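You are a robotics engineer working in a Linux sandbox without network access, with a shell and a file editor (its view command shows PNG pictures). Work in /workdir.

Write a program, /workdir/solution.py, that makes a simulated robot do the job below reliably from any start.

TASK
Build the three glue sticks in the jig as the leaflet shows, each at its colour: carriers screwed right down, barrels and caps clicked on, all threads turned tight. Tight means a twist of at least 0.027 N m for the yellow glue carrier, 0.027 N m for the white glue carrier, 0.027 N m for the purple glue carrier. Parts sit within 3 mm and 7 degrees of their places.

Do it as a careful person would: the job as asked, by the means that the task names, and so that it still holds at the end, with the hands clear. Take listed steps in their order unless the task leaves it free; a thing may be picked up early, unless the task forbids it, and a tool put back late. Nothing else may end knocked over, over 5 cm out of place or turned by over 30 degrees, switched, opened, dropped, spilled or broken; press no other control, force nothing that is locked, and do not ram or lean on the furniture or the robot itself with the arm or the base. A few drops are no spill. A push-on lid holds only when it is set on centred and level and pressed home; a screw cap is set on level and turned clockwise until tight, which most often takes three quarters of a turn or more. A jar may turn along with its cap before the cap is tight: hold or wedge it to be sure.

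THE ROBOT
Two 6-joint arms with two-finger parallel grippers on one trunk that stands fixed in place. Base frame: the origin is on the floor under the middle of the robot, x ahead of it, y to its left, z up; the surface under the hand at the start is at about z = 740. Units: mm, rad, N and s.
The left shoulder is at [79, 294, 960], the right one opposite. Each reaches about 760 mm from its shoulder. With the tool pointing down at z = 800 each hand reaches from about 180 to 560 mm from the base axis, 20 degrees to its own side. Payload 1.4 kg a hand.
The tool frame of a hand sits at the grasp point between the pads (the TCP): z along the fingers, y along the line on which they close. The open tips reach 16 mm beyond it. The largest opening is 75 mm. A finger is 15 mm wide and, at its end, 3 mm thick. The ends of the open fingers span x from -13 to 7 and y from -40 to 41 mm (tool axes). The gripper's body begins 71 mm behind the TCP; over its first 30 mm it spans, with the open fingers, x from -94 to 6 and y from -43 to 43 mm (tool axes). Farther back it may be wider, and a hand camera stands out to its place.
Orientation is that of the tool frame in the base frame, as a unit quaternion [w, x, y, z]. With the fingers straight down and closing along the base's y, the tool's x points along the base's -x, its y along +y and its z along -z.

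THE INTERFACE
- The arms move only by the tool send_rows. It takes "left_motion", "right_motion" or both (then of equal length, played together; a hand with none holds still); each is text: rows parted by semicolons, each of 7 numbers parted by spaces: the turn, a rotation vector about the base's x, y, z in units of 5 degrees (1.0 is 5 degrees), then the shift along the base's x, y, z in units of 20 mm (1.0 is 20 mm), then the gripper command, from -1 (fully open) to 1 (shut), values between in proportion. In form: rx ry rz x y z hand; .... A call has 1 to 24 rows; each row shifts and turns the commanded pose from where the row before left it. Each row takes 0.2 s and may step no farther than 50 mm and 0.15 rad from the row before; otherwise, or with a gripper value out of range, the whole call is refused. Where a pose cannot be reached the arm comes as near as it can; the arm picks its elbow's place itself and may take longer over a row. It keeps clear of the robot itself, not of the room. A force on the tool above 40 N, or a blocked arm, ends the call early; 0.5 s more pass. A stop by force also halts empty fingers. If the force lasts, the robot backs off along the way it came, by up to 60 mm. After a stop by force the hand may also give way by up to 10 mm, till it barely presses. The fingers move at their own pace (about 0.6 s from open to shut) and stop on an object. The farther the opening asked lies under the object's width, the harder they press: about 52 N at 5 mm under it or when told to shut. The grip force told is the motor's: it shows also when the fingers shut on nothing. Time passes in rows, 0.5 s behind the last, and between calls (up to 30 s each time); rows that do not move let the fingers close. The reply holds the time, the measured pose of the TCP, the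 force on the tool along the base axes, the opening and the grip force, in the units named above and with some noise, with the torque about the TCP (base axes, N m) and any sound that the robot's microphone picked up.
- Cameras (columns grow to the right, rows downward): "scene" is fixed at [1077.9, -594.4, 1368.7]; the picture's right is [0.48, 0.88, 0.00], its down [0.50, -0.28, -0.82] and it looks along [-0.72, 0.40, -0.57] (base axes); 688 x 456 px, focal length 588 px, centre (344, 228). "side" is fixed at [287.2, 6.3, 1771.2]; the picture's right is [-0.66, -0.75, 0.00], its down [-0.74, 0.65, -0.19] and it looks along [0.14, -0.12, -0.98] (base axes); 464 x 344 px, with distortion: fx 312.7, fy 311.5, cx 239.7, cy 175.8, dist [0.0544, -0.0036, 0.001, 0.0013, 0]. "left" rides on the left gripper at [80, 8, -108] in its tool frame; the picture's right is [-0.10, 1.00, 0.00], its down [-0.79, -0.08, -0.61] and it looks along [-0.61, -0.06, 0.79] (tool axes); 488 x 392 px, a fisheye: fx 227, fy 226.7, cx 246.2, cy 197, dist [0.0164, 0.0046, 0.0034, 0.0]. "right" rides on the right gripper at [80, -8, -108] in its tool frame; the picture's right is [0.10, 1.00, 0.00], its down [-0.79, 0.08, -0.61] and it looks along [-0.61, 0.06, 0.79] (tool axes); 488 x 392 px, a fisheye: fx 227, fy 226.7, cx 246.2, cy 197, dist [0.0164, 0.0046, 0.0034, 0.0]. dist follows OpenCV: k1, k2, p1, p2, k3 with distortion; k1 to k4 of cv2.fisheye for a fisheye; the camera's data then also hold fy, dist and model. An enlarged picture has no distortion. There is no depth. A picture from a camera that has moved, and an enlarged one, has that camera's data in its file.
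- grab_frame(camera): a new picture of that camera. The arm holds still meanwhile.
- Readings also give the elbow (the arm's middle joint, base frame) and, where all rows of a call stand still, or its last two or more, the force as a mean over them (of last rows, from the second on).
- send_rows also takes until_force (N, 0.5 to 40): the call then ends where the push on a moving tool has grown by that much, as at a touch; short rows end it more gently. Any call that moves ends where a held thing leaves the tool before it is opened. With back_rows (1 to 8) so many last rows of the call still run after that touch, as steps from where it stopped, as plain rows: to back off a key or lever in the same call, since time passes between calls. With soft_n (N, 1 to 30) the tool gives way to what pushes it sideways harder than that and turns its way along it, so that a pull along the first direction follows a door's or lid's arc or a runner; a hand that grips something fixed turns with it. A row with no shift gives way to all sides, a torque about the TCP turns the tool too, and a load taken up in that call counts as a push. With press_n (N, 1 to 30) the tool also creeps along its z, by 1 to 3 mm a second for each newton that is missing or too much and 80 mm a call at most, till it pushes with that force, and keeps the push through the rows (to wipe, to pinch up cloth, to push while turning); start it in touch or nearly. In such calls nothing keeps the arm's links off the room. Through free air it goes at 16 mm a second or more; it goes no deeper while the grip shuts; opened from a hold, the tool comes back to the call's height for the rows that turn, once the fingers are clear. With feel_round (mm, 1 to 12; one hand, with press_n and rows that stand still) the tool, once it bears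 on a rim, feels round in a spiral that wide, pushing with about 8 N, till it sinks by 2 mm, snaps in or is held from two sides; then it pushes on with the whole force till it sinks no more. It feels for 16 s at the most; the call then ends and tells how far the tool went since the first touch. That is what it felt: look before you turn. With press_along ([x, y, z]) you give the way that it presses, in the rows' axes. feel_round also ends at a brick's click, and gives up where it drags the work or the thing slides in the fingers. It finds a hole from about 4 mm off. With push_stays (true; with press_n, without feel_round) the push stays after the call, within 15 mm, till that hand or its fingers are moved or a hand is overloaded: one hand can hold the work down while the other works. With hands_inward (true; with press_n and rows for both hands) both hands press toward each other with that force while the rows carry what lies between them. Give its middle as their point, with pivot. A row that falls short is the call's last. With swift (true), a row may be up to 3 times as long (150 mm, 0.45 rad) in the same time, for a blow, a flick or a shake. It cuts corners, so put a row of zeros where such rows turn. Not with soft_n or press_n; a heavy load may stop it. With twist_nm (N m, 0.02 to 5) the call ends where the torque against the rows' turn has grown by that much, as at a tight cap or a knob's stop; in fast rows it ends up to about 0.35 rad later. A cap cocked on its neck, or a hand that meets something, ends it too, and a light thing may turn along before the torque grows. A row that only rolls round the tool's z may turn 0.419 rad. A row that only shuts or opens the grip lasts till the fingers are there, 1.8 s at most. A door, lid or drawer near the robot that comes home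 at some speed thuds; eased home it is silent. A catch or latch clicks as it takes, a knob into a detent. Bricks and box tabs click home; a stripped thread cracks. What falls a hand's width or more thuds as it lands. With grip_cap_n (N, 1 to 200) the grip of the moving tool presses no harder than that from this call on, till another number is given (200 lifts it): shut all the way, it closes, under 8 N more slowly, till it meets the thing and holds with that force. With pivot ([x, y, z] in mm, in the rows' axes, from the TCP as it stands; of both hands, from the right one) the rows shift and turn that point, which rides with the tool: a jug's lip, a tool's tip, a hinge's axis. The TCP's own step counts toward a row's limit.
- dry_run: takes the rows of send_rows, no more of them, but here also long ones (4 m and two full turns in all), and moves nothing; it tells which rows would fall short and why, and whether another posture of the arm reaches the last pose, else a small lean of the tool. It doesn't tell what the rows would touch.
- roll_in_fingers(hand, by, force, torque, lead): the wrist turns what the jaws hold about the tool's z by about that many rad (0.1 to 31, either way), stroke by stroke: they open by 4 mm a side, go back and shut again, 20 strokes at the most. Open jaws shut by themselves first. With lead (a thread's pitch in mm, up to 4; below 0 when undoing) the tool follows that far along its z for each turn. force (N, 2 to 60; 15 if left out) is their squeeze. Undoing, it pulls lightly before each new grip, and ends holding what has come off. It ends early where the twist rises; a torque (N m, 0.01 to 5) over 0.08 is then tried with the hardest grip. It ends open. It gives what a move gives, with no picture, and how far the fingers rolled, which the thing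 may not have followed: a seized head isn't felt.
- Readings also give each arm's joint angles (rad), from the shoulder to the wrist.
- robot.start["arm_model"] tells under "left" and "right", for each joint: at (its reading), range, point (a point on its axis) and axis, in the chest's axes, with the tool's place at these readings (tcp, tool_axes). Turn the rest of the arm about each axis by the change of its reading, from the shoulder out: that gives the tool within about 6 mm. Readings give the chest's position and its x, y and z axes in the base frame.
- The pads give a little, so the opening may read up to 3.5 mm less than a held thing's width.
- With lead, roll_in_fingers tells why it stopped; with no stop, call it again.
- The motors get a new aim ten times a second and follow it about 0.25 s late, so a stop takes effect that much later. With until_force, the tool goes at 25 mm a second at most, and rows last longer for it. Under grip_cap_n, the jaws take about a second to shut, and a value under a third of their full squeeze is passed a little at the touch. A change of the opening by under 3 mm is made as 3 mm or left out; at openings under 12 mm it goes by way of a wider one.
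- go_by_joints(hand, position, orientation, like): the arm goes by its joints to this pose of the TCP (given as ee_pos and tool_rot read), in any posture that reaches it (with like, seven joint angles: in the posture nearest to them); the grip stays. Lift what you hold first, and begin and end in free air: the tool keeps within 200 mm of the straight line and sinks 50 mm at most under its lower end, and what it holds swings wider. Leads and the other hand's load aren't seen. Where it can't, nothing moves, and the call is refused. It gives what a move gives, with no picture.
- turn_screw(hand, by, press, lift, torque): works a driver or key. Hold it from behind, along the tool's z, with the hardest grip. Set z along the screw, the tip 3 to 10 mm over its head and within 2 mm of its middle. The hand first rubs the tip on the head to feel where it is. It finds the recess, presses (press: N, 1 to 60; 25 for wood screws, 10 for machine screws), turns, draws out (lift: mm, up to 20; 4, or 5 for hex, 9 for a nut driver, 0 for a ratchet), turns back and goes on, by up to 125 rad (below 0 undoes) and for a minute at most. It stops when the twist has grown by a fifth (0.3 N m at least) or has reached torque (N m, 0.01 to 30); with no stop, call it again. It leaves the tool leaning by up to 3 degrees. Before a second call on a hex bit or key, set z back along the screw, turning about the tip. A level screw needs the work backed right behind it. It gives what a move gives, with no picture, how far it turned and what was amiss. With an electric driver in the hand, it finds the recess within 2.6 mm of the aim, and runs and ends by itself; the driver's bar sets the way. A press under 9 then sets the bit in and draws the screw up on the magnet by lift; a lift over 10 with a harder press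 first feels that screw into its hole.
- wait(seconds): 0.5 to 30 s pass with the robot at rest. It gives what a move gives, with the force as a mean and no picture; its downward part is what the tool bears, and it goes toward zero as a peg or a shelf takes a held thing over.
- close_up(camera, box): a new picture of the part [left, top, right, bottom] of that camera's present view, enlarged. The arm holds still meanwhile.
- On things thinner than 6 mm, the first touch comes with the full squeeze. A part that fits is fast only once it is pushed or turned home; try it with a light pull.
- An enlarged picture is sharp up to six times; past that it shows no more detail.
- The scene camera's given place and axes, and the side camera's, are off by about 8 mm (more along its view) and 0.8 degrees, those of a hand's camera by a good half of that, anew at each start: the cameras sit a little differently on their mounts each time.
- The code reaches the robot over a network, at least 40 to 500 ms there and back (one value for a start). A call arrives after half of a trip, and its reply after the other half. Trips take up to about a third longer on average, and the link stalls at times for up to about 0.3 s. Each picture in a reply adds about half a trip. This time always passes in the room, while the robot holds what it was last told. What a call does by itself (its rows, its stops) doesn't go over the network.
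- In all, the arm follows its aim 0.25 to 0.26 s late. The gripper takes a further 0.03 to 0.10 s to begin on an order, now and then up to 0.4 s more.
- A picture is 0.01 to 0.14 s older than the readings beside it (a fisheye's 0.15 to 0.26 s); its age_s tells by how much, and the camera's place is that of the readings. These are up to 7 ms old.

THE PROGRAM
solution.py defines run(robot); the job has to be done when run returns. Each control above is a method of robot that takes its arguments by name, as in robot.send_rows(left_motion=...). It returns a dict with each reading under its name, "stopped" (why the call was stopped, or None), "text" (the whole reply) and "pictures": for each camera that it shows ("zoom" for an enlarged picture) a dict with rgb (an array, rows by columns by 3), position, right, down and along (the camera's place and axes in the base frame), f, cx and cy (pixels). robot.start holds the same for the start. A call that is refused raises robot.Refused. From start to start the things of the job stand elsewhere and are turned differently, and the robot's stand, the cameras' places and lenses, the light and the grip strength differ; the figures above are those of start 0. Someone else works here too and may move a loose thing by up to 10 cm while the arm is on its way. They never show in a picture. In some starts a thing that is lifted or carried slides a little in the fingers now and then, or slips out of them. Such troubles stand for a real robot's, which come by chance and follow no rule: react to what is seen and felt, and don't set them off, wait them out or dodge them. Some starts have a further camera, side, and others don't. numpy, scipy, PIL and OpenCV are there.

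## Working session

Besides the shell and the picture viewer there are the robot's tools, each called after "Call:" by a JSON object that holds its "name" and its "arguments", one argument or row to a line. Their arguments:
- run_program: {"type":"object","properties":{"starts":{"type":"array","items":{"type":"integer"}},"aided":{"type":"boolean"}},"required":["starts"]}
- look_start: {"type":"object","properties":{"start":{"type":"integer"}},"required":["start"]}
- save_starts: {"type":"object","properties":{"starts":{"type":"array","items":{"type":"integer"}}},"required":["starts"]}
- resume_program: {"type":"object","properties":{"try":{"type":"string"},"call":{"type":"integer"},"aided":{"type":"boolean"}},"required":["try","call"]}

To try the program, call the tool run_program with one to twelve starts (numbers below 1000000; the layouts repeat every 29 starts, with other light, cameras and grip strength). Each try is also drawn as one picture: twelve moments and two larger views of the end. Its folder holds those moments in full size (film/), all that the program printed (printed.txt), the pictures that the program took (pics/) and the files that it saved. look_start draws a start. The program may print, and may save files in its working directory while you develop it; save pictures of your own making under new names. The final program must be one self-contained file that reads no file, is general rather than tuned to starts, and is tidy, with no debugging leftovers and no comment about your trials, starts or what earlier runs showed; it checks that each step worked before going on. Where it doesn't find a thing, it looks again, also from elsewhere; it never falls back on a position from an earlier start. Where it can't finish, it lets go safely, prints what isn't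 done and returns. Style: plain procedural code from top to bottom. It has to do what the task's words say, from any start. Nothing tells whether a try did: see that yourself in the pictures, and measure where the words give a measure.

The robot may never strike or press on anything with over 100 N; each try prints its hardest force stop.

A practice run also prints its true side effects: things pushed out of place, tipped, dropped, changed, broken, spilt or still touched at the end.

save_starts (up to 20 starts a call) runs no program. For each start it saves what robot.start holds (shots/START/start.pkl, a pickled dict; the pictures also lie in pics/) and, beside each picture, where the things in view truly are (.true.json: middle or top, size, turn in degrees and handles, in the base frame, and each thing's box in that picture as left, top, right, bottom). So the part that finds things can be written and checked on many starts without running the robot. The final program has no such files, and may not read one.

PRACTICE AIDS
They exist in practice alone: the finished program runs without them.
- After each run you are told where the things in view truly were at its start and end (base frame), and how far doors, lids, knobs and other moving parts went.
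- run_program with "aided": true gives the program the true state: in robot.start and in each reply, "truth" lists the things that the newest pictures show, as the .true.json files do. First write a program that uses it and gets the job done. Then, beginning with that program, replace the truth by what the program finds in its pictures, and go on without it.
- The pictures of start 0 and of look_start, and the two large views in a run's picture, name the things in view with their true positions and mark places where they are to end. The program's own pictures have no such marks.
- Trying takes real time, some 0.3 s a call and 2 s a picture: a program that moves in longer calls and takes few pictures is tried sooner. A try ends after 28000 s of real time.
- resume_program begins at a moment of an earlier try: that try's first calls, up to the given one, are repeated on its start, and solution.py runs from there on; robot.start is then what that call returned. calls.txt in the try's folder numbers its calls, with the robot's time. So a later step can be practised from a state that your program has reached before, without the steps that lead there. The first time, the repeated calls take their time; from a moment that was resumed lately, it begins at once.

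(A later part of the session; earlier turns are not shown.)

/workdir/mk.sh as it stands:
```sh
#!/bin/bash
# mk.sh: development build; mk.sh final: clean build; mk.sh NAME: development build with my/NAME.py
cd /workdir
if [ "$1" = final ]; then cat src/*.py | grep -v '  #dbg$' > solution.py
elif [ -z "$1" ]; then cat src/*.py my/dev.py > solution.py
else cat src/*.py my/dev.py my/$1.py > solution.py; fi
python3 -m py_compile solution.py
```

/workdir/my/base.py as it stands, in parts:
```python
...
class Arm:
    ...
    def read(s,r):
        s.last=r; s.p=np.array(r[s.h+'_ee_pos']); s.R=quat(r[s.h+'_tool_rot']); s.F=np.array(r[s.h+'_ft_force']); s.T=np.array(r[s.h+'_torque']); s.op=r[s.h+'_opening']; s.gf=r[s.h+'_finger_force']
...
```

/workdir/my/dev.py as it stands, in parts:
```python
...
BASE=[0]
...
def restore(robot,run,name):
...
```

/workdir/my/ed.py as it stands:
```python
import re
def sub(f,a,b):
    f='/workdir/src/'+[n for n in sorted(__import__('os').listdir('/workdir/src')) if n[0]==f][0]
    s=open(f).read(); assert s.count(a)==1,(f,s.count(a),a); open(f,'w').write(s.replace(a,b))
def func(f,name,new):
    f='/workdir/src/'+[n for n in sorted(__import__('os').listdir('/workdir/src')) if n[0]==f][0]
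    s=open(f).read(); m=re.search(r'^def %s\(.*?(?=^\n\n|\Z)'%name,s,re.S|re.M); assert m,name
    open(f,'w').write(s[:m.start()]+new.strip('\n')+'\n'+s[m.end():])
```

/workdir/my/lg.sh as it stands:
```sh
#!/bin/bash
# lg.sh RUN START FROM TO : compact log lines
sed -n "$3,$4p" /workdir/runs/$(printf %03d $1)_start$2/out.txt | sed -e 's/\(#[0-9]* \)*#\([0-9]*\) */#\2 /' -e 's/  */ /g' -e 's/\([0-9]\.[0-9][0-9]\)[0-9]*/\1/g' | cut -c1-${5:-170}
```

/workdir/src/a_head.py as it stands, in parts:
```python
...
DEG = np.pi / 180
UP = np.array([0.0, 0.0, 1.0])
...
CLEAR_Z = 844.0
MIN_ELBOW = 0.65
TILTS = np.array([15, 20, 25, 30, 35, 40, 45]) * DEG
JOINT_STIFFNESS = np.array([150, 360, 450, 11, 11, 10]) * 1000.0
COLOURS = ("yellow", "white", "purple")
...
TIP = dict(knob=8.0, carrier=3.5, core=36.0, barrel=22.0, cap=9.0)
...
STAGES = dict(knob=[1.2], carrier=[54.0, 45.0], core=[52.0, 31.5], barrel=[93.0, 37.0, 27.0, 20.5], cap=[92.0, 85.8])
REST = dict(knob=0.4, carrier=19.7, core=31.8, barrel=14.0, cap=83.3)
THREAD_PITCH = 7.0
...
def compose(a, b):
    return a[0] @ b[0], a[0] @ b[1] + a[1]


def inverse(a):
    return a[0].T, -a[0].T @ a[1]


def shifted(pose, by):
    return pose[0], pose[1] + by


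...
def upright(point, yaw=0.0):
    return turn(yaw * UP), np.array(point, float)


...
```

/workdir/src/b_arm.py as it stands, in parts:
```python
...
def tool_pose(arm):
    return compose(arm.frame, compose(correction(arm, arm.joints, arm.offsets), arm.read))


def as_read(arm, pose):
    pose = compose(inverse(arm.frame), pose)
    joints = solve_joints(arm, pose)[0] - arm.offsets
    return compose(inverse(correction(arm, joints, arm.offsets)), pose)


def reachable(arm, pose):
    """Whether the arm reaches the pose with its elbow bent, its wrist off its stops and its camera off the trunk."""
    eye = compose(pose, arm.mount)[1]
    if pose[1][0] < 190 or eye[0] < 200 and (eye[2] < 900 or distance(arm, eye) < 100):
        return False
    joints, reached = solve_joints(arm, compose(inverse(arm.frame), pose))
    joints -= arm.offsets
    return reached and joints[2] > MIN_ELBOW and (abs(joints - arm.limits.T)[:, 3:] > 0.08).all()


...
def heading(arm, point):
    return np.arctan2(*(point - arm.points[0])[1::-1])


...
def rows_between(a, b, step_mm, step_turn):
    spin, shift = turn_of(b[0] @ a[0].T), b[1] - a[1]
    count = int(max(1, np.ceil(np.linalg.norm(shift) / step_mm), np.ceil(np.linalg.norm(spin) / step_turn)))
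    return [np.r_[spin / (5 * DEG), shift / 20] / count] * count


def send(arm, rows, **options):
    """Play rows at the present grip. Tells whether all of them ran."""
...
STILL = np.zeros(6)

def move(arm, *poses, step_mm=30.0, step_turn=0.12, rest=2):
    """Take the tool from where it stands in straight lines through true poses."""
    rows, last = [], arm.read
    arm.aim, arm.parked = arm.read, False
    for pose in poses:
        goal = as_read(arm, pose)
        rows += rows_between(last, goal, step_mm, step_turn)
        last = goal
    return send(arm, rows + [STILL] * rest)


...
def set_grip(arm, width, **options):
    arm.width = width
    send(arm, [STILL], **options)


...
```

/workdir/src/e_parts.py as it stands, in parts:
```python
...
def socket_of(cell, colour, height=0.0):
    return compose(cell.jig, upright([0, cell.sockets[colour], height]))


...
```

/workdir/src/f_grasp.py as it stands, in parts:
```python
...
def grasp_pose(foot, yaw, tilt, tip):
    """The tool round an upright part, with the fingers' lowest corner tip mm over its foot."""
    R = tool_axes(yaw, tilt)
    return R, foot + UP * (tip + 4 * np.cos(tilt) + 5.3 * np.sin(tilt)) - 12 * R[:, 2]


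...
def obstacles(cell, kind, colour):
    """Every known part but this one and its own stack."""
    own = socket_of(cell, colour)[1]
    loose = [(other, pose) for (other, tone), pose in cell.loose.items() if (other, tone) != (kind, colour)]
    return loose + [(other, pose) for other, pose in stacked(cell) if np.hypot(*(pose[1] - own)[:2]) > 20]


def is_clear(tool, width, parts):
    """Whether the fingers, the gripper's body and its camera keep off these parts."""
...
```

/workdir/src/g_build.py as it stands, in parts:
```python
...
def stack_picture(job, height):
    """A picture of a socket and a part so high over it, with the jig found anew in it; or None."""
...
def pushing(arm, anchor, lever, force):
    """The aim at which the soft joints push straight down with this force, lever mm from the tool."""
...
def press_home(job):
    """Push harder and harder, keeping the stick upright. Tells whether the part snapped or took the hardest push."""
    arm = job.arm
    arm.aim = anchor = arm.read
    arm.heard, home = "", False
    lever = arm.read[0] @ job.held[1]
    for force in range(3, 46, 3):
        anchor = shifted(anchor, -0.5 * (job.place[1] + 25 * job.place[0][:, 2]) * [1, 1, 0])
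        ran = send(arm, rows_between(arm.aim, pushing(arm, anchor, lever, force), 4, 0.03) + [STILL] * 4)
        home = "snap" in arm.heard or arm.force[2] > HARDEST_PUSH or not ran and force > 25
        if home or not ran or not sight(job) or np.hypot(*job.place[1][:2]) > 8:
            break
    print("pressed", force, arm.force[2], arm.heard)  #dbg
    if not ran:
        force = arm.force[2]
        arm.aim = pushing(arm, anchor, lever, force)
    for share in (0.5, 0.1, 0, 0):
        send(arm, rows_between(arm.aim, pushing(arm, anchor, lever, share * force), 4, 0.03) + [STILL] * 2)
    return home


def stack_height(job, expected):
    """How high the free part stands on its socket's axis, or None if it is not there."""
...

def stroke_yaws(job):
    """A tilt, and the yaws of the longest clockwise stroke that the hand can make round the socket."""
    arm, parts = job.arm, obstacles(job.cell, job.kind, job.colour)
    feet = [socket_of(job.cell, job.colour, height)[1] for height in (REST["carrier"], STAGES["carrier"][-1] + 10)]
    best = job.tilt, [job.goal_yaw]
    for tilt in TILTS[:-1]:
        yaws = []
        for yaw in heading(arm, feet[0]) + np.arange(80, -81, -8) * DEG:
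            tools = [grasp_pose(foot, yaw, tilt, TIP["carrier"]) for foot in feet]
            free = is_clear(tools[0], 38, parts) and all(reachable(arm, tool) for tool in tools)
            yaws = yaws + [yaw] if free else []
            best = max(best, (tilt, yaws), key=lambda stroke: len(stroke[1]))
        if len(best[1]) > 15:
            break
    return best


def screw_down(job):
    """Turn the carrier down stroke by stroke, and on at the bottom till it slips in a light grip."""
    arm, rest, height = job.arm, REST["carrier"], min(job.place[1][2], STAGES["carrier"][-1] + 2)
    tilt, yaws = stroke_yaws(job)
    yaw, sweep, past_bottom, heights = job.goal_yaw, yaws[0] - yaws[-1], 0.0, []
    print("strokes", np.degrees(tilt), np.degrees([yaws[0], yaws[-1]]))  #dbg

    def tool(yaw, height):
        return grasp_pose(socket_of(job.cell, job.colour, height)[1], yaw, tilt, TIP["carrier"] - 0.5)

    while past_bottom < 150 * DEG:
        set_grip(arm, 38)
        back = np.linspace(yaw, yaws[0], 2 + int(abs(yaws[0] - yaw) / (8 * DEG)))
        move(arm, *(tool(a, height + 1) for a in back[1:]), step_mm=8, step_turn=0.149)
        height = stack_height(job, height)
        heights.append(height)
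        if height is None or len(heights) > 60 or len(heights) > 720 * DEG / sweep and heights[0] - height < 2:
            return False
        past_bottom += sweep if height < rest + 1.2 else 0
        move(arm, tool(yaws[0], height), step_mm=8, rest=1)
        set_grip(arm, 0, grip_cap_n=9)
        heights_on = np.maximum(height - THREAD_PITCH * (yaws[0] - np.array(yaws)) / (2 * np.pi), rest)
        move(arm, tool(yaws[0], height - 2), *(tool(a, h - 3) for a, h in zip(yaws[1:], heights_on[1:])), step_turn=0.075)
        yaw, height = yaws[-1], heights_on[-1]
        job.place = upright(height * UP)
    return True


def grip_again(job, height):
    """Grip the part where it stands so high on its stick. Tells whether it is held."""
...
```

```bash
cd /workdir && cat runs/033_start14/out.txt | sed 's/  */ /g' | cut -c1-200
```

```text
offsets [-0.05 0.63 -0.57 4.66 2.47 -0.79]
start t 327.7 d [ 0. -0.6 4.3] dJ [-0.06 -0.08 -0.86 1. ] J [28.7 58.7 47.3 44.4] F [0.6 1.1 0.5]
still1 t 328.6 d [ 0. -0.6 4.2] dJ [-0.06 -0.08 -0.84 0.98] J [28.7 58.7 47.3 44.4] F [0.8 0.9 1.5]
still1 t 329.5 d [-0.1 -0.7 4.2] dJ [-0.07 -0.13 -0.73 0.93] J [28.7 58.7 47.3 44.4] F [0.7 0.5 0.8]
still1 t 330.4 d [-0.1 -0.7 4.1] dJ [-0.07 -0.13 -0.72 0.91] J [28.7 58.7 47.3 44.4] F [0.6 0.4 0.7]
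(1, 0, 0) t 331.7 d [-0.8 -0.2 3.6] dJ [ 0.03 -0.43 0.01 0.38] J [28.7 58.9 47.1 44.3] F [-4.4 -2.6 -0.7]
 still3 t 333.0 d [-0.6 -0.5 3.5] dJ [-0.01 -0.42 0. 0.37] J [28.7 58.9 47.1 44.3] F [-0.1 -1.6 0.7]
(-1, 0, 0) t 334.3 d [-0.9 -0.6 1. ] dJ [ 0. 0.04 -0.41 0.68] J [28.7 58.9 47.5 44.2] F [ 4.1 1.8 -0.4]
 still3 t 335.6 d [-0.9 -0.6 1. ] dJ [ 0. 0.04 -0.41 0.68] J [28.7 58.9 47.5 44.2] F [4.8 1.7 0.3]
(0, 0, -3) t 336.9 d [-1. -1.1 -0.2] dJ [-0. 0.02 -0.12 0.46] J [28.7 58.9 48.4 43.4] F [ 2.7 1.9 -1.4]
 still3 t 338.2 d [-1. -1.1 -0.1] dJ [-0. 0.02 -0.14 0.48] J [28.7 58.9 48.4 43.4] F [ 2.1 1.4 -1.2]
(0, 0, -3) t 339.5 d [-0.9 -0.9 0.2] dJ [-0.03 0.04 -0.23 0.53] J [28.7 59. 48.9 42.8] F [-0.5 -1.1 -1.2]
 still3 t 340.9 d [-0.9 -0.9 0.3] dJ [-0.03 0.04 -0.25 0.55] J [28.7 59. 48.9 42.8] F [-1.1 0.4 -0.8]
(0, 0, 6) t 342.4 d [0.6 0.5 3.3] dJ [ 0.04 -0.19 -0.3 0.2 ] J [28.8 58.8 47.3 44. ] F [0.8 0.6 0.8]
 still3 t 343.7 d [0.6 0.5 3.2] dJ [ 0.04 -0.19 -0.28 0.18] J [28.8 58.8 47.3 44. ] F [0.6 0.7 1.4]
(3, 0, -3) t 345.1 d [-0.3 0.4 1.9] dJ [ 0.09 -0.08 -0.28 0.34] J [28.6 59.9 46.1 44.2] F [3.3 1.5 0.9]
 still3 t 346.4 d [-0.3 0.4 1.8] dJ [ 0.09 -0.08 -0.26 0.32] J [28.6 59.9 46.1 44.2] F [2.1 2.2 0.4]
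(-3, 0, 3) t 347.7 d [-0.1 0. 0.4] dJ [ 0.02 0.44 -1.03 0.89] J [28.7 59.3 46.9 44.4] F [ 5.4 2.5 -0.4]
 still3 t 349.0 d [-0.1 0. 0.4] dJ [ 0.02 0.44 -1.03 0.89] J [28.7 59.3 46.9 44.4] F [4. 2.2 0.4]
start t 351.5 d [-0.1 1.2 3.6] dJ [ 0.1 -0.26 -0.32 0.41] J [28.8 46.8 72.9 20.3] F [1.2 0.8 1.8]
still1 t 352.4 d [-0.2 1.1 3.4] dJ [ 0.09 -0.28 -0.23 0.35] J [28.8 46.8 73. 20.3] F [1.3 0.2 1.4]
still1 t 353.3 d [-0.2 1.1 3.3] dJ [ 0.09 -0.27 -0.22 0.33] J [28.8 46.8 73. 20.3] F [2.2 0.9 0.6]
still1 t 354.2 d [-0.3 1.1 3.3] dJ [ 0.1 -0.29 -0.18 0.31] J [28.8 46.8 73. 20.3] F [1.4 0.7 1.5]
(1, 0, 0) t 355.5 d [-0.4 0.8 2.8] dJ [ 0.08 -0.39 0.16 -0.04] J [28.7 47. 72.9 20.3] F [-1. -0.1 1.2]
 still3 t 356.9 d [-0.4 0.8 2.7] dJ [ 0.08 -0.38 0.18 -0.06] J [28.7 47. 72.9 20.3] F [-0.7 -0.1 0.5]
(-1, 0, 0) t 358.2 d [-0.4 -0.6 1.3] dJ [-0.08 -0.26 0.16 0.08] J [28.6 46.9 73.2 20.2] F [ 1.4 2.1 -0.1]
 still3 t 359.5 d [-0.5 -0.6 1.3] dJ [-0.07 -0.28 0.2 0.07] J [28.6 46.9 73.2 20.2] F [ 2.3 0.6 -0.4]
(0, 0, -3) t 360.8 d [ 0.3 -0.4 2.2] dJ [-0.09 -0.24 -0.05 0.16] J [28.6 47.1 73.5 19.6] F [0.2 0. 1. ]
 still3 t 362.1 d [ 0.3 -0.5 2.1] dJ [-0.1 -0.24 -0.01 0.14] J [28.6 47.1 73.5 19.6] F [ 0.9 -0.6 1.2]
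(0, 0, -3) t 363.4 d [-0.3 -0.7 2.5] dJ [-0.08 -0.42 0.22 0.09] J [28.6 47.2 73.9 19.1] F [ 0.2 -0.2 1. ]
 still3 t 364.7 d [-0.4 -0.7 2.4] dJ [-0.08 -0.43 0.26 0.05] J [28.6 47.2 73.9 19.1] F [ 0.8 -0.5 0.7]
(0, 0, 6) t 366.2 d [ 0.2 -0.1 -0.2] dJ [-0.05 -0.08 0.25 -0.34] J [28.7 47.1 73.2 19.8] F [-2. -0.5 -1.1]
 still3 t 367.5 d [ 0.2 -0.1 -0.1] dJ [-0.05 -0.08 0.24 -0.32] J [28.7 47.1 73.2 19.8] F [-1. 0.7 -1.4]
(3, 0, -3) t 368.9 d [-0.4 -0.1 1.8] dJ [-0.01 -0.43 0.47 -0.3 ] J [28.6 47.6 72.7 19.7] F [-3.9 -2.8 0.2]
 still3 t 370.1 d [-0.4 -0.1 1.8] dJ [-0.01 -0.43 0.47 -0.3 ] J [28.6 47.6 72.7 19.7] F [-3.2 -1.3 -0.6]
(-3, 0, 3) t 371.4 d [-0.4 0. 0. ] dJ [-0.02 -0.1 0.18 -0.1 ] J [28.7 47.1 73.3 19.9] F [ 1.1 1.2 -0.7]
 still3 t 372.8 d [-0.4 0. 0.1] dJ [-0.02 -0.11 0.17 -0.08] J [28.7 47.1 73.3 19.9] F [ 1.2 0.5 -0.5]
yaw 85 t 376.3 d [ 0.8 -0.5 0.3] dJ [-0.14 -0.28 0.62 -0.67] J [22.7 63.7 46.3 47. ] F [-9.9 -3.6 0.6]
 still1 t 377.3 d [ 0.4 -0.6 0. ] dJ [-0.11 -0.09 0.23 -0.25] J [22.7 63.8 46.1 47.2] F [3.6 1.4 0.3]
 still1 t 378.2 d [ 0.3 -0.6 0. ] dJ [-0.1 -0.13 0.31 -0.29] J [22.7 63.8 46.1 47.3] F [4.3 0.9 0.1]
yaw 60 t 380.5 d [-1.7 -1. -0.6] dJ [-0.17 -0.39 0.93 -0.49] J [24.7 52.7 68.8 24. ] F [-4.4 -1.8 0.6]
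 still1 t 381.4 d [-1.8 -0.6 -0.4] dJ [-0.13 -0.54 1.24 -0.79] J [24.7 52.7 68.9 23.8] F [ 3.4 1.1 -0.6]
 still1 t 382.2 d [-1.9 -0.6 -0.4] dJ [-0.12 -0.57 1.28 -0.81] J [24.7 52.7 68.9 23.8] F [ 4.3 1. -0.3]
yaw 30 t 384.6 d [ 0.1 -0.3 0.7] dJ [-0.04 -0.1 0.04 0.02] J [28.5 49.3 75.8 15.1] F [4.2 2.5 0.2]
 still1 t 385.5 d [ 0. -0.2 0.5] dJ [-0.03 -0.09 0.05 0.01] J [28.5 49.3 75.8 15.2] F [2.1 0. 0.2]
 still1 t 386.4 d [ 0. -0.2 0.5] dJ [-0.03 -0.09 0.05 0.01] J [28.5 49.3 75.8 15.2] F [ 0.8 -0.1 -0.6]
yaw 0 t 388.7 d [ 1.5 -0.5 3.1] dJ [-0.17 -0.4 0.21 -0.36] J [32.2 52.1 69.3 22.6] F [-3.6 -3.7 0.5]
 still1 t 389.6 d [ 1.5 -0.5 3.2] dJ [-0.17 -0.4 0.2 -0.34] J [32.2 52.1 69.3 22.6] F [-2.4 -3.3 0.6]
 still1 t 390.5 d [ 1.5 -0.4 3.2] dJ [-0.15 -0.46 0.36 -0.53] J [32.2 52.1 69.3 22.6] F [-4.7 -3. 1. ]
yaw -27 t 392.9 d [1.1 0.3 2.5] dJ [-0. -0.38 0.32 -0.49] J [34.7 63. 47.1 46.1] F [-8.8 -6.8 0.2]
 still1 t 393.8 d [1.2 0.6 3. ] dJ [ 0.03 -0.53 0.54 -0.67] J [34.7 63. 47. 46.2] F [-4.8 -3.9 0.3]
 still1 t 394.6 d [1.2 0.7 3. ] dJ [ 0.04 -0.5 0.49 -0.65] J [34.7 63. 47. 46.2] F [-5. -3.4 0.7]
yaw 85 t 398.4 d [-0.5 -1. 0.2] dJ [-0.12 -0.68 1.38 -0.97] J [22.7 63.2 47.2 46.6] F [-8.4 -2.4 0.8]
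 still1 t 399.3 d [ 0.8 -0.7 1.9] dJ [-0.17 -0.58 0.87 -0.78] J [22.7 63.2 46.9 46.6] F [-6.8 -2.3 -0.2]
 still1 t 400.2 d [ 0.8 -0.7 1.9] dJ [-0.17 -0.58 0.87 -0.78] J [22.7 63.2 46.9 46.6] F [-6.5 -2.6 -0.2]
END real 34 cpu 1 sim 400 calls 56
```

```bash
cd /workdir && grep -E '^\s+\[(25[0-9]|26[0-1]) ' runs/031_start14/calls_full.txt | cut -c1-150; echo; bash my/lg.sh 31 43 88 110 150;  grep -n -E 'strokes' runs/031_start43/out.txt; python3 - <<'E'
import re
L=open('/workdir/runs/031_start43/calls_full.txt').read().split('\n')
i=[k for k,l in enumerate(L) if "'grip_cap_n': 9" in l]
for l in L[i[0]-4:i[0]+9]: print(l[:150])
E
grep offsets runs/031_start{14,43,37,40}/out.txt | grep right | awk -F: '{a[$1]=$0} END{for(k in a)print a[k]}'
```

```text
  [251 362s] send_rows r {} [564.5, -11.4, 825.7] F [3.5, 2.7, -0.2] T [-0.02, 0.03, -0.01] op 23.6 15.6  
  [253 364s] send_rows r {} [564.2, -12.6, 824.1] F [5.0, 1.6, 0.1] T [-0.03, 0.01, 0.01] op 38.5 0.1  
  [254 367s] send_rows r {} [570.1, -16.9, 831.2] F [-7.3, -2.4, 0.6] T [0.0, -0.04, -0.01] op 38.5 0.1  
  [256 369s] send_rows r {} [569.9, -16.4, 827.7] F [-8.4, -2.7, -1.1] T [0.03, -0.03, -0.04] op 38.5 0.0  
  [257 371s] send_rows r {'grip_cap_n': 9} [569.3, -17.1, 827.3] F [-4.5, -1.9, -0.2] T [0.01, -0.05, -0.04] op 23.8 12.0  
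  [258 377s] send_rows r {} [566.9, -5.5, 826.7] F [-4.6, -4.9, 3.2] T [0.04, 0.01, 0.01] op 23.8 11.5  
  [259 379s] send_rows r {} [570.2, -3.1, 824.0] F [-9.1, -6.4, 2.2] T [-0.05, -0.08, -0.02] op 23.8 11.5  
  [260 380s] send_rows r {} [566.8, -4.8, 820.9] F [-0.1, 0.1, 1.2] T [0.01, -0.09, -0.06] op 37.8 0.0  
  [261 384s] send_rows r {} [566.5, -17.7, 822.1] F [-8.7, -2.8, -0.7] T [-0.02, -0.05, -0.02] op 37.8 0.1  

#101 free knob [0.37 0.02 0.44] lean [0.05 0.14] m 0.92 0.84
INSTALLED knob purple True 0.44
CHECKPOINT carrier_yellow call 221
== plan carrier yellow right [25. 49.46 28.7 ] [557.91 -27.51 773.79] t 322.0
#102 seen right [('carrier', 'yellow', 40, [428.0, 133.0, 744.0])]
#103 gauge carrier [425.72 128.94 747.78] ax [-0.09 -0.1 ] yaw -0.0 0.78
#104 gauge carrier [424.39 129.72 747.49] ax [-0.09 -0.12] yaw -0.0 0.69
gripped carrier yellow held [ 3.62 0. 20.54] ax [-24.5 -0.01] yaw -49.6 y 0.57 opening 23.5
#105 lifted [ 1.41 0.05 19.32] ax [-24.06 0.05] yaw -49.8 0.90
#107 sight [ 0.16 -5.54 74.01] lean [-0.12 0.22] yaw -20.8 m 0.98 0.98 held [ 1.48 -0.03 19.04] F [4.1 2.3 1. ]
#109 sight [-0.57 0.07 73. ] lean [-0.28 0.08] yaw -20.7 m 0.97 0.96 held [ 1.52 -0.05 19. ] F [ 0.3 -0.4 -0.1]
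#111 sight [-0.58 0.26 65.19] lean [-0.13 0.21] yaw -20.8 m 0.88 0.97 held [ 1.59 -0.03 18.95] F [-1.2 -0.5 1.6]
#113 sight [-0.77 0.13 62.82] lean [0. 0.23] yaw -20.8 m 0.89 0.91 held [ 1.61 -0.06 18.92] F [0.5 0.8 1.1]
#115 sight [ 0.59 0.86 55.24] lean [-0.08 0.21] yaw -20.7 m 0.88 0.94 held [ 1.67 -0.08 18.83] F [-4.4 -1.9 -0.2]
#117 sight [-0.03 0.41 44.09] lean [-0.15 0.26] yaw -20.8 m 0.86 0.91 held [ 1.62 -0.04 18.92] F [5.8 3.8 1.7]
strokes 35.0 [ 85.04 -26.96]
moving [0.59 0.61 1.94]
#119 free carrier [-0.46 -0.86 44.81] lean [0.02 0.48] m 0.81 0.93
moving [0.71 0.21 1.52]
#121 free carrier [ 0.2 0.28 49.71] lean [-0.03 0.04] m 0.79 0.24
#123 free carrier [ 0.3 -2.24 16.06] lean [-0.05 0.01] m 0.84 0.25
INSTALLED carrier yellow False None
!! lost carrier yellow [557.51 -29.89 828.16] 37.8
103:strokes 35.0 [ 85.04 -26.96]
140:strokes 25.0 [ 85.46 -42.54]
177:strokes 14.999999999999998 [ 93.02 -66.98]
  [245 355s] send_rows r {} [563.4, -10.7, 823.8] F [3.1, 1.2, 0.4] T [0.02, 0.02, -0.02] op 37.5 0.2  
  [246 358s] send_rows r {} [569.6, -17.4, 825.6] F [-8.4, -2.0, -0.9] T [0.0, -0.07, 0.01] op 37.5 0.0  
  [248 359s] send_rows r {} [570.8, -16.5, 827.7] F [-8.5, -2.7, -1.4] T [0.0, -0.04, 0.0] op 37.5 0.1  
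  [250 361s] send_rows r {} [569.1, -18.4, 826.2] F [2.9, 0.9, 0.1] T [-0.04, -0.01, 0.0] op 37.5 0.1  
  [251 363s] send_rows r {'grip_cap_n': 9} [568.6, -18.1, 825.9] F [6.2, 2.5, 0.1] T [-0.03, 0.02, 0.0] op 24.3 6.0  
  [252 368s] send_rows r {} [568.6, -5.5, 827.7] F [-7.1, -4.3, 2.4] T [-0.05, -0.08, 0.02] op 23.8 10.7  
  [253 371s] send_rows r {} [569.5, -2.3, 825.5] F [-7.0, -5.6, 1.9] T [0.01, -0.05, 0.02] op 23.8 11.4  
  [254 372s] send_rows r {} [565.6, -4.4, 819.8] F [3.1, 3.6, -0.7] T [0.0, -0.07, -0.03] op 37.8 0.1  
  [255 376s] send_rows r {} [567.8, -16.2, 825.0] F [-7.2, -3.4, -0.3] T [-0.01, -0.01, 0.0] op 37.8 0.1  
  [257 377s] send_rows r {} [568.8, -15.6, 826.6] F [-7.7, -2.5, -0.6] T [0.0, -0.05, 0.0] op 37.8 0.1  
  [259 379s] send_rows r {} [568.9, -15.6, 826.7] F [-7.3, -2.6, -0.5] T [0.01, -0.04, 0.03] op 37.8 0.1  
  [260 380s] send_rows r {} [569.5, -16.8, 836.6] F [2.5, 1.4, 0.6] T [0.01, -0.03, -0.02] op 37.8 0.1  
  [262 382s] send_rows r {} [566.9, -17.4, 833.4] F [6.5, 2.7, 0.2] T [-0.02, 0.05, -0.02] op 46.7 0.1  
runs/031_start43/out.txt:offsets right [-0.06  0.47 -0.53  4.48  2.38 -0.53] [ 556.61 -105.62  755.47] -0.26631899743166393 0.6837971173124168
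runs/031_start40/out.txt:offsets right [-0.05  0.2  -0.08  0.62  0.58  1.32] [ 569.9  -100.61  752.55] 0.08379691863260497 0.6905400764077444
runs/031_start37/out.txt:offsets right [-0.03 -0.02  0.31  1.01 -0.78 -1.95] [565.91 -98.18 752.68] -0.19633317599919445 0.5432199524512525
runs/031_start14/out.txt:offsets right [-0.05  0.63 -0.57  4.66  2.47 -0.79] [ 556.09 -105.97  754.  ] -0.03439842662161797 0.6271457690615403
```

```bash
cd /workdir && cat > my/e_h3.py <<'E'
def body(robot):
    cell=restore(robot,'031_start14','carrier_yellow'); arm=cell.right; BASE[0]=253
    cell.built={c:['knob'] for c in COLOURS}; cell.jig=upright([556,-106,753.],0)
    arm.width=38; send(arm,[STILL]); arm.aim=arm.read
    job=SimpleNamespace(cell=cell,arm=arm,kind='carrier',colour='yellow')
    stack_picture(job,44); jig0=cell.jig; tilt=35*DEG
    def tool(yaw,h=45): return grasp_pose(compose(jig0,upright([0,80,h]))[1],yaw*DEG,tilt,3)
    move(arm,tool(29))
    last=29
    for y in [45,61,77,85,69,53,37,21,5,-11,-27,-11,5,29]:
        move(arm,tool((y+last)/2),tool(y),step_mm=8,step_turn=.075); last=y
        pic=stack_picture(job,44)
        rel=compose(inverse(socket_of(cell,'yellow')),compose(tool_pose(arm),compose(inverse(tool(y)),upright(compose(jig0,upright([0,80,45]))[1]))))
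        print(y,'jig-jig0',socket_of(cell,'yellow')[1]-compose(jig0,upright([0,80,0]))[1],'tool-goal',tool_pose(arm)[1]-tool(y)[1],'foot',rel[1],'lean',np.degrees(rel[0][:2,2]),'m %.2f'%job.jig_match,'J',np.degrees(arm.joints).round(0))
    print([(t['name'],t['centre'],t.get('tilt')) for t in robot.reply['truth'] if 'yellow' in t['name']])
E
./mk.sh e_h3
```

```text
(no output)
```

Call:
{"name": "resume_program", "arguments": {
  "try": "031_start14",
  "call": 253,
  "aided": true
}}

```text
start 14: the program ran to its end; ended at 400 s after 31 calls; force stops 0; side effects: none; picture: runs/034_start14/film.png
truly, at the start (base frame, mm): yellow twist knob middle [541.0, 173.0, 774.0], turned -109.0 degrees; yellow glue core middle [591.0, 76.0, 778.0], turned -109.0 degrees; white twist knob middle [516.0, 103.0, 774.0], turned -109.0 degrees; white glue core middle [641.0, 217.0, 778.0], turned -109.0 degrees; purple twist knob middle [566.0, 244.0, 774.0], turned -109.0 degrees; purple glue core middle [616.0, 147.0, 778.0], turned -109.0 degrees; yellow glue carrier middle [440.0, 129.0, 750.0], turned -109.0 degrees; yellow stick barrel middle [578.0, -401.0, 786.0], turned -80.0 degrees; yellow sample cap middle [479.0, -496.0, 758.0], turned -80.0 degrees; white glue carrier middle [465.0, 200.0, 750.0], turned -109.0 degrees; white stick barrel middle [564.0, -328.0, 786.0], turned -80.0 degrees; white sample cap middle [451.0, -348.0, 758.0], turned -80.0 degrees; purple glue carrier middle [490.0, 271.0, 750.0], turned -109.0 degrees; purple stick barrel middle [592.0, -475.0, 786.0], turned -80.0 degrees; purple sample cap middle [465.0, -422.0, 758.0], turned -80.0 degrees; kitting tray middle [541.0, 173.0, 745.0], turned -109.0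 degrees
truly, at the end (base frame, mm): yellow twist knob middle [570.0, -21.0, 783.0], turned -150.0 degrees; yellow glue core middle [592.0, 76.0, 778.0], turned -109.0 degrees; white twist knob middle [570.0, -100.0, 783.0], turned -150.0 degrees; white glue core middle [642.0, 218.0, 778.0], turned -109.0 degrees; purple twist knob middle [570.0, -180.0, 783.0], turned -150.0 degrees; purple glue core middle [617.0, 147.0, 778.0], turned -109.0 degrees; yellow glue carrier middle [570.0, -21.0, 803.0], turned -130.0 degrees; yellow stick barrel middle [578.0, -401.0, 786.0], turned -80.0 degrees; yellow sample cap middle [479.0, -496.0, 758.0], turned -80.0 degrees; white glue carrier middle [466.0, 200.0, 750.0], turned -109.0 degrees; white stick barrel middle [564.0, -328.0, 786.0], turned -80.0 degrees; white sample cap middle [451.0, -348.0, 758.0], turned -80.0 degrees; purple glue carrier middle [491.0, 270.0, 750.0], turned -109.0 degrees; purple stick barrel middle [592.0, -475.0, 786.0], turned -80.0 degrees; purple sample cap middle [465.0, -422.0, 758.0], turned -80.0 degrees; kitting tray middle [542.0, 173.0, 745.0], turned -109.0 degrees
```

```bash
cd /workdir && cat runs/034_start14/out.txt | sed 's/  */ /g' | cut -c1-260
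```

```text
#0 #1 45 jig-jig0 [-1.09 -0.49 -0.99] tool-goal [1.27 0.52 2.04] foot [ 2.6 1.08 48.11] lean [-0.63 -0.17] m 0.88 J [ 27. 50. 73. 18. 78. -14.]
#2 61 jig-jig0 [-0.82 -0.58 -1.05] tool-goal [-0.11 -1.44 -1.36] foot [ 0.71 -1. 44.65] lean [0.14 0.35] m 0.97 J [ 25. 54. 66. 26. 68. -30.]
#3 77 jig-jig0 [-0.01 -0.04 -0.96] tool-goal [1.25 0.54 1.75] foot [ 1.22 0.54 47.7 ] lean [0.11 0.22] m 0.83 J [ 24. 60. 52. 40. 60. -47.]
#4 85 jig-jig0 [ 1.68 0.53 -0.22] tool-goal [-0.78 -0.05 -3.24] foot [-2.48 -0.71 41.96] lean [0.3 0.43] m 0.83 J [ 23. 65. 44. 48. 57. -56.]
#5 69 jig-jig0 [-1.99 2.06 -0.28] tool-goal [-2.15 -1.08 -0.84] foot [-0.15 -3.12 44.46] lean [ 0.32 -0.05] m 0.86 J [ 24. 56. 62. 31. 63. -38.]
#6 53 jig-jig0 [-2.09 2.12 -0.29] tool-goal [0.56 0.4 0.42] foot [ 2.71 -1.79 45.71] lean [-0.01 0.24] m 0.95 J [ 26. 52. 70. 22. 73. -22.]
#7 37 jig-jig0 [-2.26 1.73 -0.25] tool-goal [-1.53 0.47 0.82] foot [ 0.74 -1.27 46.07] lean [0.05 0.29] m 0.88 J [28. 50. 74. 17. 82. -7.]
#8 21 jig-jig0 [-2.44 1.57 -0.51] tool-goal [ 2.28 -0.28 1.55] foot [ 4.89 -1.99 47.12] lean [-0.52 0.2 ] m 0.84 J [30. 50. 74. 17. 93. 8.]
#9 5 jig-jig0 [-2.62 1.86 -0.74] tool-goal [0.7 1.07 0.76] foot [ 3.29 -0.72 46.51] lean [ 0.03 -0.47] m 0.84 J [ 32. 52. 70. 22. 102. 24.]
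#10 -11 jig-jig0 [-2.96 1.88 -0.59] tool-goal [-0.73 0.14 -0.73] foot [ 2.22 -1.78 44.86] lean [ 0.06 -0.01] m 0.92 J [ 34. 56. 61. 32. 111. 40.]
#11 -27 jig-jig0 [-1.27 2.99 -0.44] tool-goal [-0.16 0.7 0.92] foot [ 1.11 -2.39 46.36] lean [0. 0.16] m 0.97 J [ 35. 65. 43. 49. 118. 58.]
#12 -11 jig-jig0 [-1.22 -0.44 0.42] tool-goal [-1.42 -1.61 -3.77] foot [-0.23 -1.54 40.82] lean [0.25 0.87] m 0.87 J [ 34. 57. 61. 32. 112. 40.]
#13 5 jig-jig0 [-1.47 -0.13 0.23] tool-goal [0.76 0.05 0.43] foot [ 2.16 0.09 45.17] lean [0.26 0.09] m 0.84 J [ 32. 52. 69. 22. 103. 23.]
#14 29 jig-jig0 [-1.08 0.17 0.18] tool-goal [-2.04 -0.26 1.13] foot [-0.95 -0.33 45.96] lean [ 0.07 -0.04] m 0.85 J [29. 49. 75. 16. 87. 1.]
[('yellow twist knob', [570.0, -21.0, 783.0], 0), ('yellow glue core', [592.0, 76.0, 778.0], 0), ('yellow glue carrier', [570.0, -21.0, 803.0], 0), ('yellow stick barrel', [578.0, -401.0, 786.0], 0), ('yellow sample cap', [479.0, -496.0, 758.0], 0)]
END real 24 cpu 3 sim 399 calls 31
```

```bash
cd /workdir && cp -r src my/src_31 && python3 - <<'E'
import sys; sys.path.insert(0,'my')
from ed import *
sub('a','MIN_ELBOW = 0.65','MIN_ELBOW = 0.65\nSTEADY_ELBOW = 1.0')
sub('b','def reachable(arm, pose):','def reachable(arm, pose, elbow=MIN_ELBOW):')
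sub('b','joints[2] > MIN_ELBOW','joints[2] > elbow')
sub('b','''def move(arm, *poses, step_mm=30.0, step_turn=0.12, rest=2):
    """Take the tool from where it stands in straight lines through true poses."""
    rows, last = [], arm.read
    arm.aim, arm.parked = arm.read, False
    for pose in poses:
        goal = as_read(arm, pose)
        rows += rows_between(last, goal, step_mm, step_turn)
        last = goal
    return send(arm, rows + [STILL] * rest)
''','''def follow(arm, aims, step_mm, step_turn, rest=2):
    """Lead the arm's aim in straight lines through these aims, and let it rest."""
    rows = [row for a, b in zip([arm.aim] + aims, aims) for row in rows_between(a, b, step_mm, step_turn)]
    return send(arm, rows + [STILL] * rest)


def move(arm, *poses, step_mm=30.0):
    """Take the tool from where it stands through true poses."""
    arm.aim, arm.parked = arm.read, False
    return follow(arm, [as_read(arm, pose) for pose in poses], step_mm, 0.12)
''')
sub('g','''        ran = send(arm, rows_between(arm.aim, pushing(arm, anchor, lever, force), 4, 0.03) + [STILL] * 4)''',
'''        ran = follow(arm, [pushing(arm, anchor, lever, force)], 4, 0.03, 4)''')
sub('g','''        send(arm, rows_between(arm.aim, pushing(arm, anchor, lever, share * force), 4, 0.03) + [STILL] * 2)''',
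'''        follow(arm, [pushing(arm, anchor, lever, share * force)], 4, 0.03)''')
func('g','stroke_yaws','''
def plan_stroke(job):
    """The longest clockwise stroke that the hand can make round the socket, with a well bent elbow if it can."""
    arm, parts, axis = job.arm, obstacles(job.cell, job.kind, job.colour), socket_of(job.cell, job.colour)[1]
    feet = [axis + height * UP for height in (REST["carrier"], STAGES["carrier"][-1] + 3)]
    best = job.tilt, [job.goal_yaw] * 3
    for elbow, enough in ((STEADY_ELBOW, 10), (MIN_ELBOW, 0)):
        for tilt in TILTS[:-1]:
            yaws = []
            for yaw in heading(arm, axis) + np.arange(64, -65, -8) * DEG:
                tools = [grasp_pose(foot, yaw, tilt, TIP["carrier"]) for foot in feet]
                free = is_clear(tools[0], 38, parts) and all(reachable(arm, tool, elbow) for tool in tools)
                yaws = yaws + [yaw] if free else []
                best = max(best, (tilt, yaws), key=lambda stroke: len(stroke[1]))
            if len(best[1]) > 13:
                break
        if len(best[1]) >= enough:
            break
    tilt, yaws = best
    print("strokes", np.degrees(tilt), np.degrees([yaws[0], yaws[-1]]))  #dbg
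    return SimpleNamespace(tilt=tilt, yaws=np.array(yaws), axis=axis, trims=np.zeros((len(yaws), 3)),
                           marks=[1, len(yaws) // 2, len(yaws) - 1])


def stroke_pose(stroke, step, foot):
    return grasp_pose(foot, stroke.yaws[step], stroke.tilt, TIP["carrier"] - 0.5)


def swing(arm, stroke, steps, heights, step_turn=0.075):
    """Lead the hand through these steps of the stroke, each for a carrier at its height."""
    aims = [shifted(as_read(arm, stroke_pose(stroke, step, stroke.axis + heights[step] * UP)), stroke.trims[step])
            for step in steps]
    return follow(arm, aims, 8, step_turn)


def stroke_miss(job, stroke, step, height):
    """How far the hand is from its place at this step, by the jig as it was last seen."""
    foot = compose(tool_pose(job.arm), inverse(stroke_pose(stroke, step, np.zeros(3))))[1]
    return foot - socket_of(job.cell, job.colour, height)[1]


def make_stroke(job, stroke, height, gripping):
    """Turn the carrier by one stroke; or rehearse it with open fingers and trim its path by what the camera sees."""
    heights = np.maximum(height - THREAD_PITCH * (stroke.yaws[1] - stroke.yaws) / (2 * np.pi), REST["carrier"])
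    if gripping:
        set_grip(job.arm, 0, grip_cap_n=9)
    for start, end, share in zip(stroke.marks, stroke.marks[1:], np.eye(3)[1:]):
        swing(job.arm, stroke, range(start + 1, end + 1), heights - 2.5 * gripping)
        if not gripping and stack_picture(job, height):
            miss = stroke_miss(job, stroke, end, heights[end])
            print("  rehearse", end, miss)  #dbg
            stroke.trims -= np.outer(np.interp(range(len(heights)), stroke.marks, share), miss)
        elif PROBE and stack_picture(job, height): print("  gripped", end, stroke_miss(job, stroke, end, heights[end]), job.arm.force, [(t['centre'], t['tilt']) for t in job.arm.robot.reply.get('truth', []) if t['name'] == job.colour + ' twist knob'])  #dbg
    set_grip(job.arm, 38)
    return heights[-1] if gripping else height
''')
func('g','screw_down','''
def screw_down(job):
    """Turn the carrier down stroke by stroke, and on at the bottom till it slips in a light grip."""
    arm, stroke, height = job.arm, plan_stroke(job), min(job.place[1][2], STAGES["carrier"][-1] + 2)
    step, sweep = abs(stroke.yaws - job.goal_yaw).argmin(), stroke.yaws[1] - stroke.yaws[-1]
    turned = past_bottom = 0.0
    rehearsals, top = 0, height
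    set_grip(arm, 38)
    arm.aim = arm.read
    for count in range(70):
        swing(arm, stroke, [*range(step, -1, -1), 1], np.full(len(stroke.yaws), height), 0.149)
        aimed, height, step = height, stack_height(job, height), stroke.marks[-1]
        if height is None or turned > 720 * DEG and top - height < 2:
            return False
        miss = stroke_miss(job, stroke, 1, aimed)
        print("  start", miss)  #dbg
        stroke.trims -= 0.8 * miss
        ready = np.linalg.norm(miss + (aimed - height) * UP) < 1.5 + 0.5 * rehearsals
        if count == 0 or not ready:
            rehearsals += 1
            make_stroke(job, stroke, height, False)
            continue
        turned, past_bottom = turned + sweep, past_bottom + sweep * (height < REST["carrier"] + 1.2)
        height = make_stroke(job, stroke, height, True)
        job.place, job.goal_yaw = upright(height * UP), stroke.yaws[step // 2]
        if past_bottom > 150 * DEG:
            return True
    return False
''')
E
echo 'PROBE=False' >> my/dev.py
grep -n "move(arm" src/*.py | grep -E "rest=|step_turn"
cat > my/e_h4.py <<'E'
PROBE=True
def body(robot):
    cell=restore(robot,'031_start14','carrier_yellow'); arm=cell.right; BASE[0]=253
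    cell.built={c:['knob'] for c in COLOURS}; cell.jig=upright([556,-106,753.],0); cell.loose={}
    arm.width=38; send(arm,[STILL]); arm.aim=arm.read
    job=SimpleNamespace(cell=cell,arm=arm,kind='carrier',colour='yellow',tilt=25*DEG,goal_yaw=29*DEG,place=upright(44.4*UP))
    stack_picture(job,44)
    print(screw_down(job))
E
./mk.sh e_h4
```

```text
(no output)
```

Call:
{"name": "resume_program", "arguments": {
  "try": "031_start14",
  "call": 253,
  "aided": true
}}

```text
start 14: the program ran to its end; ended at 676 s after 177 calls; force stops 0; side effects: none; picture: runs/035_start14/film.png
truly, at the start (base frame, mm): yellow twist knob middle [541.0, 173.0, 774.0], turned -109.0 degrees; yellow glue core middle [591.0, 76.0, 778.0], turned -109.0 degrees; white twist knob middle [516.0, 103.0, 774.0], turned -109.0 degrees; white glue core middle [641.0, 217.0, 778.0], turned -109.0 degrees; purple twist knob middle [566.0, 244.0, 774.0], turned -109.0 degrees; purple glue core middle [616.0, 147.0, 778.0], turned -109.0 degrees; yellow glue carrier middle [440.0, 129.0, 750.0], turned -109.0 degrees; yellow stick barrel middle [578.0, -401.0, 786.0], turned -80.0 degrees; yellow sample cap middle [479.0, -496.0, 758.0], turned -80.0 degrees; white glue carrier middle [465.0, 200.0, 750.0], turned -109.0 degrees; white stick barrel middle [564.0, -328.0, 786.0], turned -80.0 degrees; white sample cap middle [451.0, -348.0, 758.0], turned -80.0 degrees; purple glue carrier middle [490.0, 271.0, 750.0], turned -109.0 degrees; purple stick barrel middle [592.0, -475.0, 786.0], turned -80.0 degrees; purple sample cap middle [465.0, -422.0, 758.0], turned -80.0 degrees; kitting tray middle [541.0, 173.0, 745.0], turned -109.0 degrees
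truly, at the end (base frame, mm): yellow twist knob middle [570.0, -20.0, 783.0], turned -154.0 degrees; yellow glue core middle [592.0, 76.0, 778.0], turned -109.0 degrees; white twist knob middle [570.0, -100.0, 783.0], turned -150.0 degrees; white glue core middle [642.0, 218.0, 778.0], turned -109.0 degrees; purple twist knob middle [570.0, -180.0, 783.0], turned -150.0 degrees; purple glue core middle [617.0, 147.0, 778.0], turned -109.0 degrees; yellow glue carrier middle [570.0, -20.0, 778.0], turned 46.0 degrees; yellow stick barrel middle [578.0, -401.0, 786.0], turned -80.0 degrees; yellow sample cap middle [479.0, -496.0, 758.0], turned -80.0 degrees; white glue carrier middle [466.0, 200.0, 750.0], turned -109.0 degrees; white stick barrel middle [564.0, -328.0, 786.0], turned -80.0 degrees; white sample cap middle [451.0, -348.0, 758.0], turned -80.0 degrees; purple glue carrier middle [491.0, 270.0, 750.0], turned -109.0 degrees; purple stick barrel middle [592.0, -475.0, 786.0], turned -80.0 degrees; purple sample cap middle [465.0, -422.0, 758.0], turned -80.0 degrees; kitting tray middle [542.0, 173.0, 745.0], turned -109.0 degrees
```

```bash
cd /workdir && bash my/lg.sh 35 14 1 120 150
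```

```text
#0 strokes 40.0 [ 68.91 -19.09]
#2 free carrier [-0.23 -1.43 44.61] lean [0.18 0.34] m 0.97 0.89
 start [ 2.56 -0.36 0.09]
#3 rehearse 6 [ 1.11 -0.94 2.99]
#4 rehearse 11 [2.59 0.82 3.39]
#6 free carrier [-0.33 -1.6 44.66] lean [0.2 0.28] m 0.97 0.90
 start [1.36 0.22 1.31]
#7 gripped 6 [4.83 1.95 1.93] [ 1.7 -0.2 3.9] [([572.0, -19.0, 783.0], 4)]
#8 gripped 11 [ 3.82 -1.57 1.89] [-4.2 -3.7 2.1] [([571.0, -21.0, 783.0], 3)]
#10 free carrier [-0.36 -0.7 43.06] lean [0.06 0.34] m 0.97 0.86
 start [-0.59 0.63 1.23]
#11 gripped 6 [5.48 2.17 2.08] [-2.3 -1.3 4. ] [([573.0, -19.0, 784.0], 6)]
#12 gripped 11 [ 4.97 -1.94 2.16] [-3.9 -3.5 1.8] [([572.0, -21.0, 784.0], 5)]
#14 free carrier [-0.06 -0.25 41.38] lean [0.09 0.2 ] m 0.97 0.92
 start [ 0.65 -0.43 -1.38]
#15 gripped 6 [3.31 1.33 2.2 ] [-3. -2.8 4.1] [([571.0, -20.0, 783.0], 2)]
#16 gripped 11 [ 2.56 -0.57 2.22] [2.7 1.9 4.2] [([571.0, -20.0, 783.0], 1)]
#18 free carrier [-0.41 -0.94 40.08] lean [0.14 0.28] m 0.97 0.87
 start [0.83 1.07 1.62]
#19 gripped 6 [6.5 2.92 4.83] [-4.1 -2.3 3.2] [([572.0, -19.0, 784.0], 6)]
#20 gripped 11 [ 4.03 -0.68 4.3 ] [-3.5 -2.4 4.7] [([571.0, -20.0, 783.0], 2)]
#22 free carrier [-0.48 -0.81 38.45] lean [0.04 0.34] m 0.95 0.87
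 start [-0.85 -0.75 0.14]
#23 gripped 6 [6.3 2.54 3.88] [2.1 1.5 5.1] [([573.0, -19.0, 784.0], 8)]
#24 gripped 11 [ 5.37 -2.26 3.83] [-4.1 -4. 2.6] [([573.0, -21.0, 784.0], 7)]
#26 free carrier [ 0.42 -0.16 36.67] lean [0.19 0.14] m 0.97 0.86
 start [ 0.01 -0.71 -0.58]
#27 gripped 6 [4.2 2.34 2.79] [-3.4 -2.8 2. ] [([572.0, -19.0, 783.0], 4)]
#28 gripped 11 [ 3.86 -1.26 2.85] [-5. -3.3 1.2] [([572.0, -21.0, 783.0], 4)]
#30 free carrier [-0.74 -0.75 35.45] lean [0.26 0.31] m 0.88 0.92
 start [-0.84 0.51 0.29]
#31 gripped 6 [6.04 2.12 3.76] [-1.7 -1.5 4.8] [([574.0, -19.0, 784.0], 8)]
#32 gripped 11 [ 4.23 -1.58 3.49] [-3.6 -4. 2.9] [([572.0, -21.0, 784.0], 5)]
#34 free carrier [-0.47 -0.16 33.73] lean [0.18 0.31] m 0.95 0.90
 start [0.52 1.98 1.57]
#35 rehearse 6 [ 0.31 0.98 -0.36]
#36 rehearse 11 [-0.73 -0.67 -1.33]
#38 free carrier [-0.5 -0.21 33.75] lean [0.3 0.28] m 0.95 0.88
 start [0.72 0.27 1.28]
#39 gripped 6 [3.37 1.55 1.9 ] [-5.3 -2. 4.1] [([572.0, -19.0, 783.0], 4)]
#40 gripped 11 [ 3.37 -0.81 2.08] [-4.2 -2.4 4.1] [([572.0, -21.0, 783.0], 4)]
#42 free carrier [-0.49 -0.29 32.2 ] lean [0.16 0.24] m 0.87 0.87
 start [-0.22 -0.12 -2.73]
#43 rehearse 6 [-0.83 -0.31 0.58]
#44 rehearse 11 [ 0.83 -0.87 2.12]
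#46 free carrier [-0.43 -0.3 32.17] lean [0.23 0.25] m 0.93 0.89
 start [ 1.04 -1.26 1.2 ]
#47 gripped 6 [5.64 2.22 4. ] [2.2 1.4 5.4] [([574.0, -19.0, 784.0], 8)]
#48 gripped 11 [ 5.13 -1.42 4.19] [-4.8 -4.4 3.4] [([574.0, -21.0, 784.0], 7)]
#50 free carrier [-0.49 -1.44 30.93] lean [0.19 0.46] m 0.85 0.86
 start [ 0.02 -1.06 0.48]
#51 gripped 6 [6.04 2.64 2.72] [-0.5 -0.2 2.3] [([573.0, -19.0, 784.0], 8)]
#52 gripped 11 [ 3.91 -0.65 2.43] [-4.5 -4.5 3. ] [([572.0, -20.0, 783.0], 4)]
#54 free carrier [-0.85 -0.98 29.15] lean [0.19 0.39] m 0.93 0.86
 start [0.79 0.35 0.19]
#55 gripped 6 [2.22 0.79 1.19] [-5.1 -2.9 6.3] [([571.0, -20.0, 783.0], 1)]
#56 gripped 11 [ 1.84 -0.38 1.16] [-3.8 -2.7 3. ] [([570.0, -20.0, 783.0], 0)]
#58 free carrier [ 0.28 -0.37 27.44] lean [0.23 0.27] m 0.85 0.92
 start [ 0.12 -0.53 -0.32]
#59 gripped 6 [2.94 1.57 2.03] [-4.9 -3.9 4.8] [([572.0, -19.0, 783.0], 4)]
#60 gripped 11 [ 2.82 -0.26 2.11] [2.4 1.2 4.1] [([572.0, -20.0, 783.0], 3)]
#62 free carrier [-0.73 -1.47 26.13] lean [0.1 0.51] m 0.85 0.86
 start [ 0.1 -0.13 1.6 ]
#63 gripped 6 [5.12 1.92 3.85] [-3. -3.1 5.7] [([572.0, -19.0, 783.0], 5)]
#64 gripped 11 [ 4.59 -1.34 3.9 ] [-4.4 -3.6 6.4] [([572.0, -21.0, 783.0], 4)]
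#66 free carrier [-0.79 -1.02 24.52] lean [0.25 0.46] m 0.85 0.85
 start [ 0.22 -0.45 -0.37]
#67 gripped 6 [5.85 2.66 2.73] [-4.8 -3.4 5.6] [([574.0, -18.0, 784.0], 8)]
#68 gripped 11 [ 4.55 -0.8 2.48] [-5.2 -3.9 2. ] [([573.0, -20.0, 784.0], 5)]
#70 free carrier [-0.88 -1.02 22.84] lean [0.2 0.34] m 0.87 0.82
 start [0.46 0.24 0.77]
#71 gripped 6 [2.31 0.79 1.23] [0.4 1.1 6.5] [([571.0, -20.0, 783.0], 2)]
#72 gripped 11 [ 2.12 -0.48 1.04] [-3.3 -3.4 3.3] [([571.0, -20.0, 783.0], 0)]
#74 free carrier [ 0.04 -1.23 21.29] lean [0.23 0.38] m 0.84 0.86
 start [ 0.69 0.36 -0.47]
#75 gripped 6 [2.18 0.86 1.73] [ 0.1 -0.3 6.5] [([570.0, -20.0, 783.0], 0)]
#76 gripped 11 [ 4.47 -1.67 1.4 ] [-1.9 -2.5 3.7] [([570.0, -20.0, 783.0], 0)]
#78 free carrier [-0.4 -1.17 20.24] lean [0.24 0.4 ] m 0.84 0.81
 start [ 0.1 0.34 -0.18]
#79 gripped 6 [7.67 3.02 1.63] [ 0.8 -0.1 0.7] [([570.0, -20.0, 783.0], 0)]
 [411 645s] send_rows r {} [571.5, -7.6, 806.8] F [7.3, 6.0, -0.8] T [-0.07, 0.06, -0.07] op 4.5 53.9 stopped in row 12 (right hand): the held thing l
moving [-0.04 -0.36 -1.32]
#80 gripped 11 [15.54 -4.45 7.26] [4. 2. 0.3] [([568.0, -18.0, 784.0], 6)]
#82 free carrier [-0.4 -0.52 20.16] lean [0.08 0.37] m 0.90 0.84
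 start [-7.7 -2.02 -8.55]
#83 rehearse 6 [-1.37 0.7 -2.07]
#84 rehearse 11 [-0.82 2.46 -1.44]
#86 free carrier [-0.5 -0.96 20.37] lean [0.23 0.53] m 0.85 0.88
 start [-0.83 0.59 1.05]
#87 gripped 6 [3.81 1.58 0.42] [-2.1 -1.9 1.9] [([570.0, -20.0, 783.0], 0)]
#88 gripped 11 [ 4.6 -1.5 0.39] [-4.4 -4.5 1.7] [([570.0, -20.0, 783.0], 0)]
True
END real 224 cpu 14 sim 675 calls 177
```

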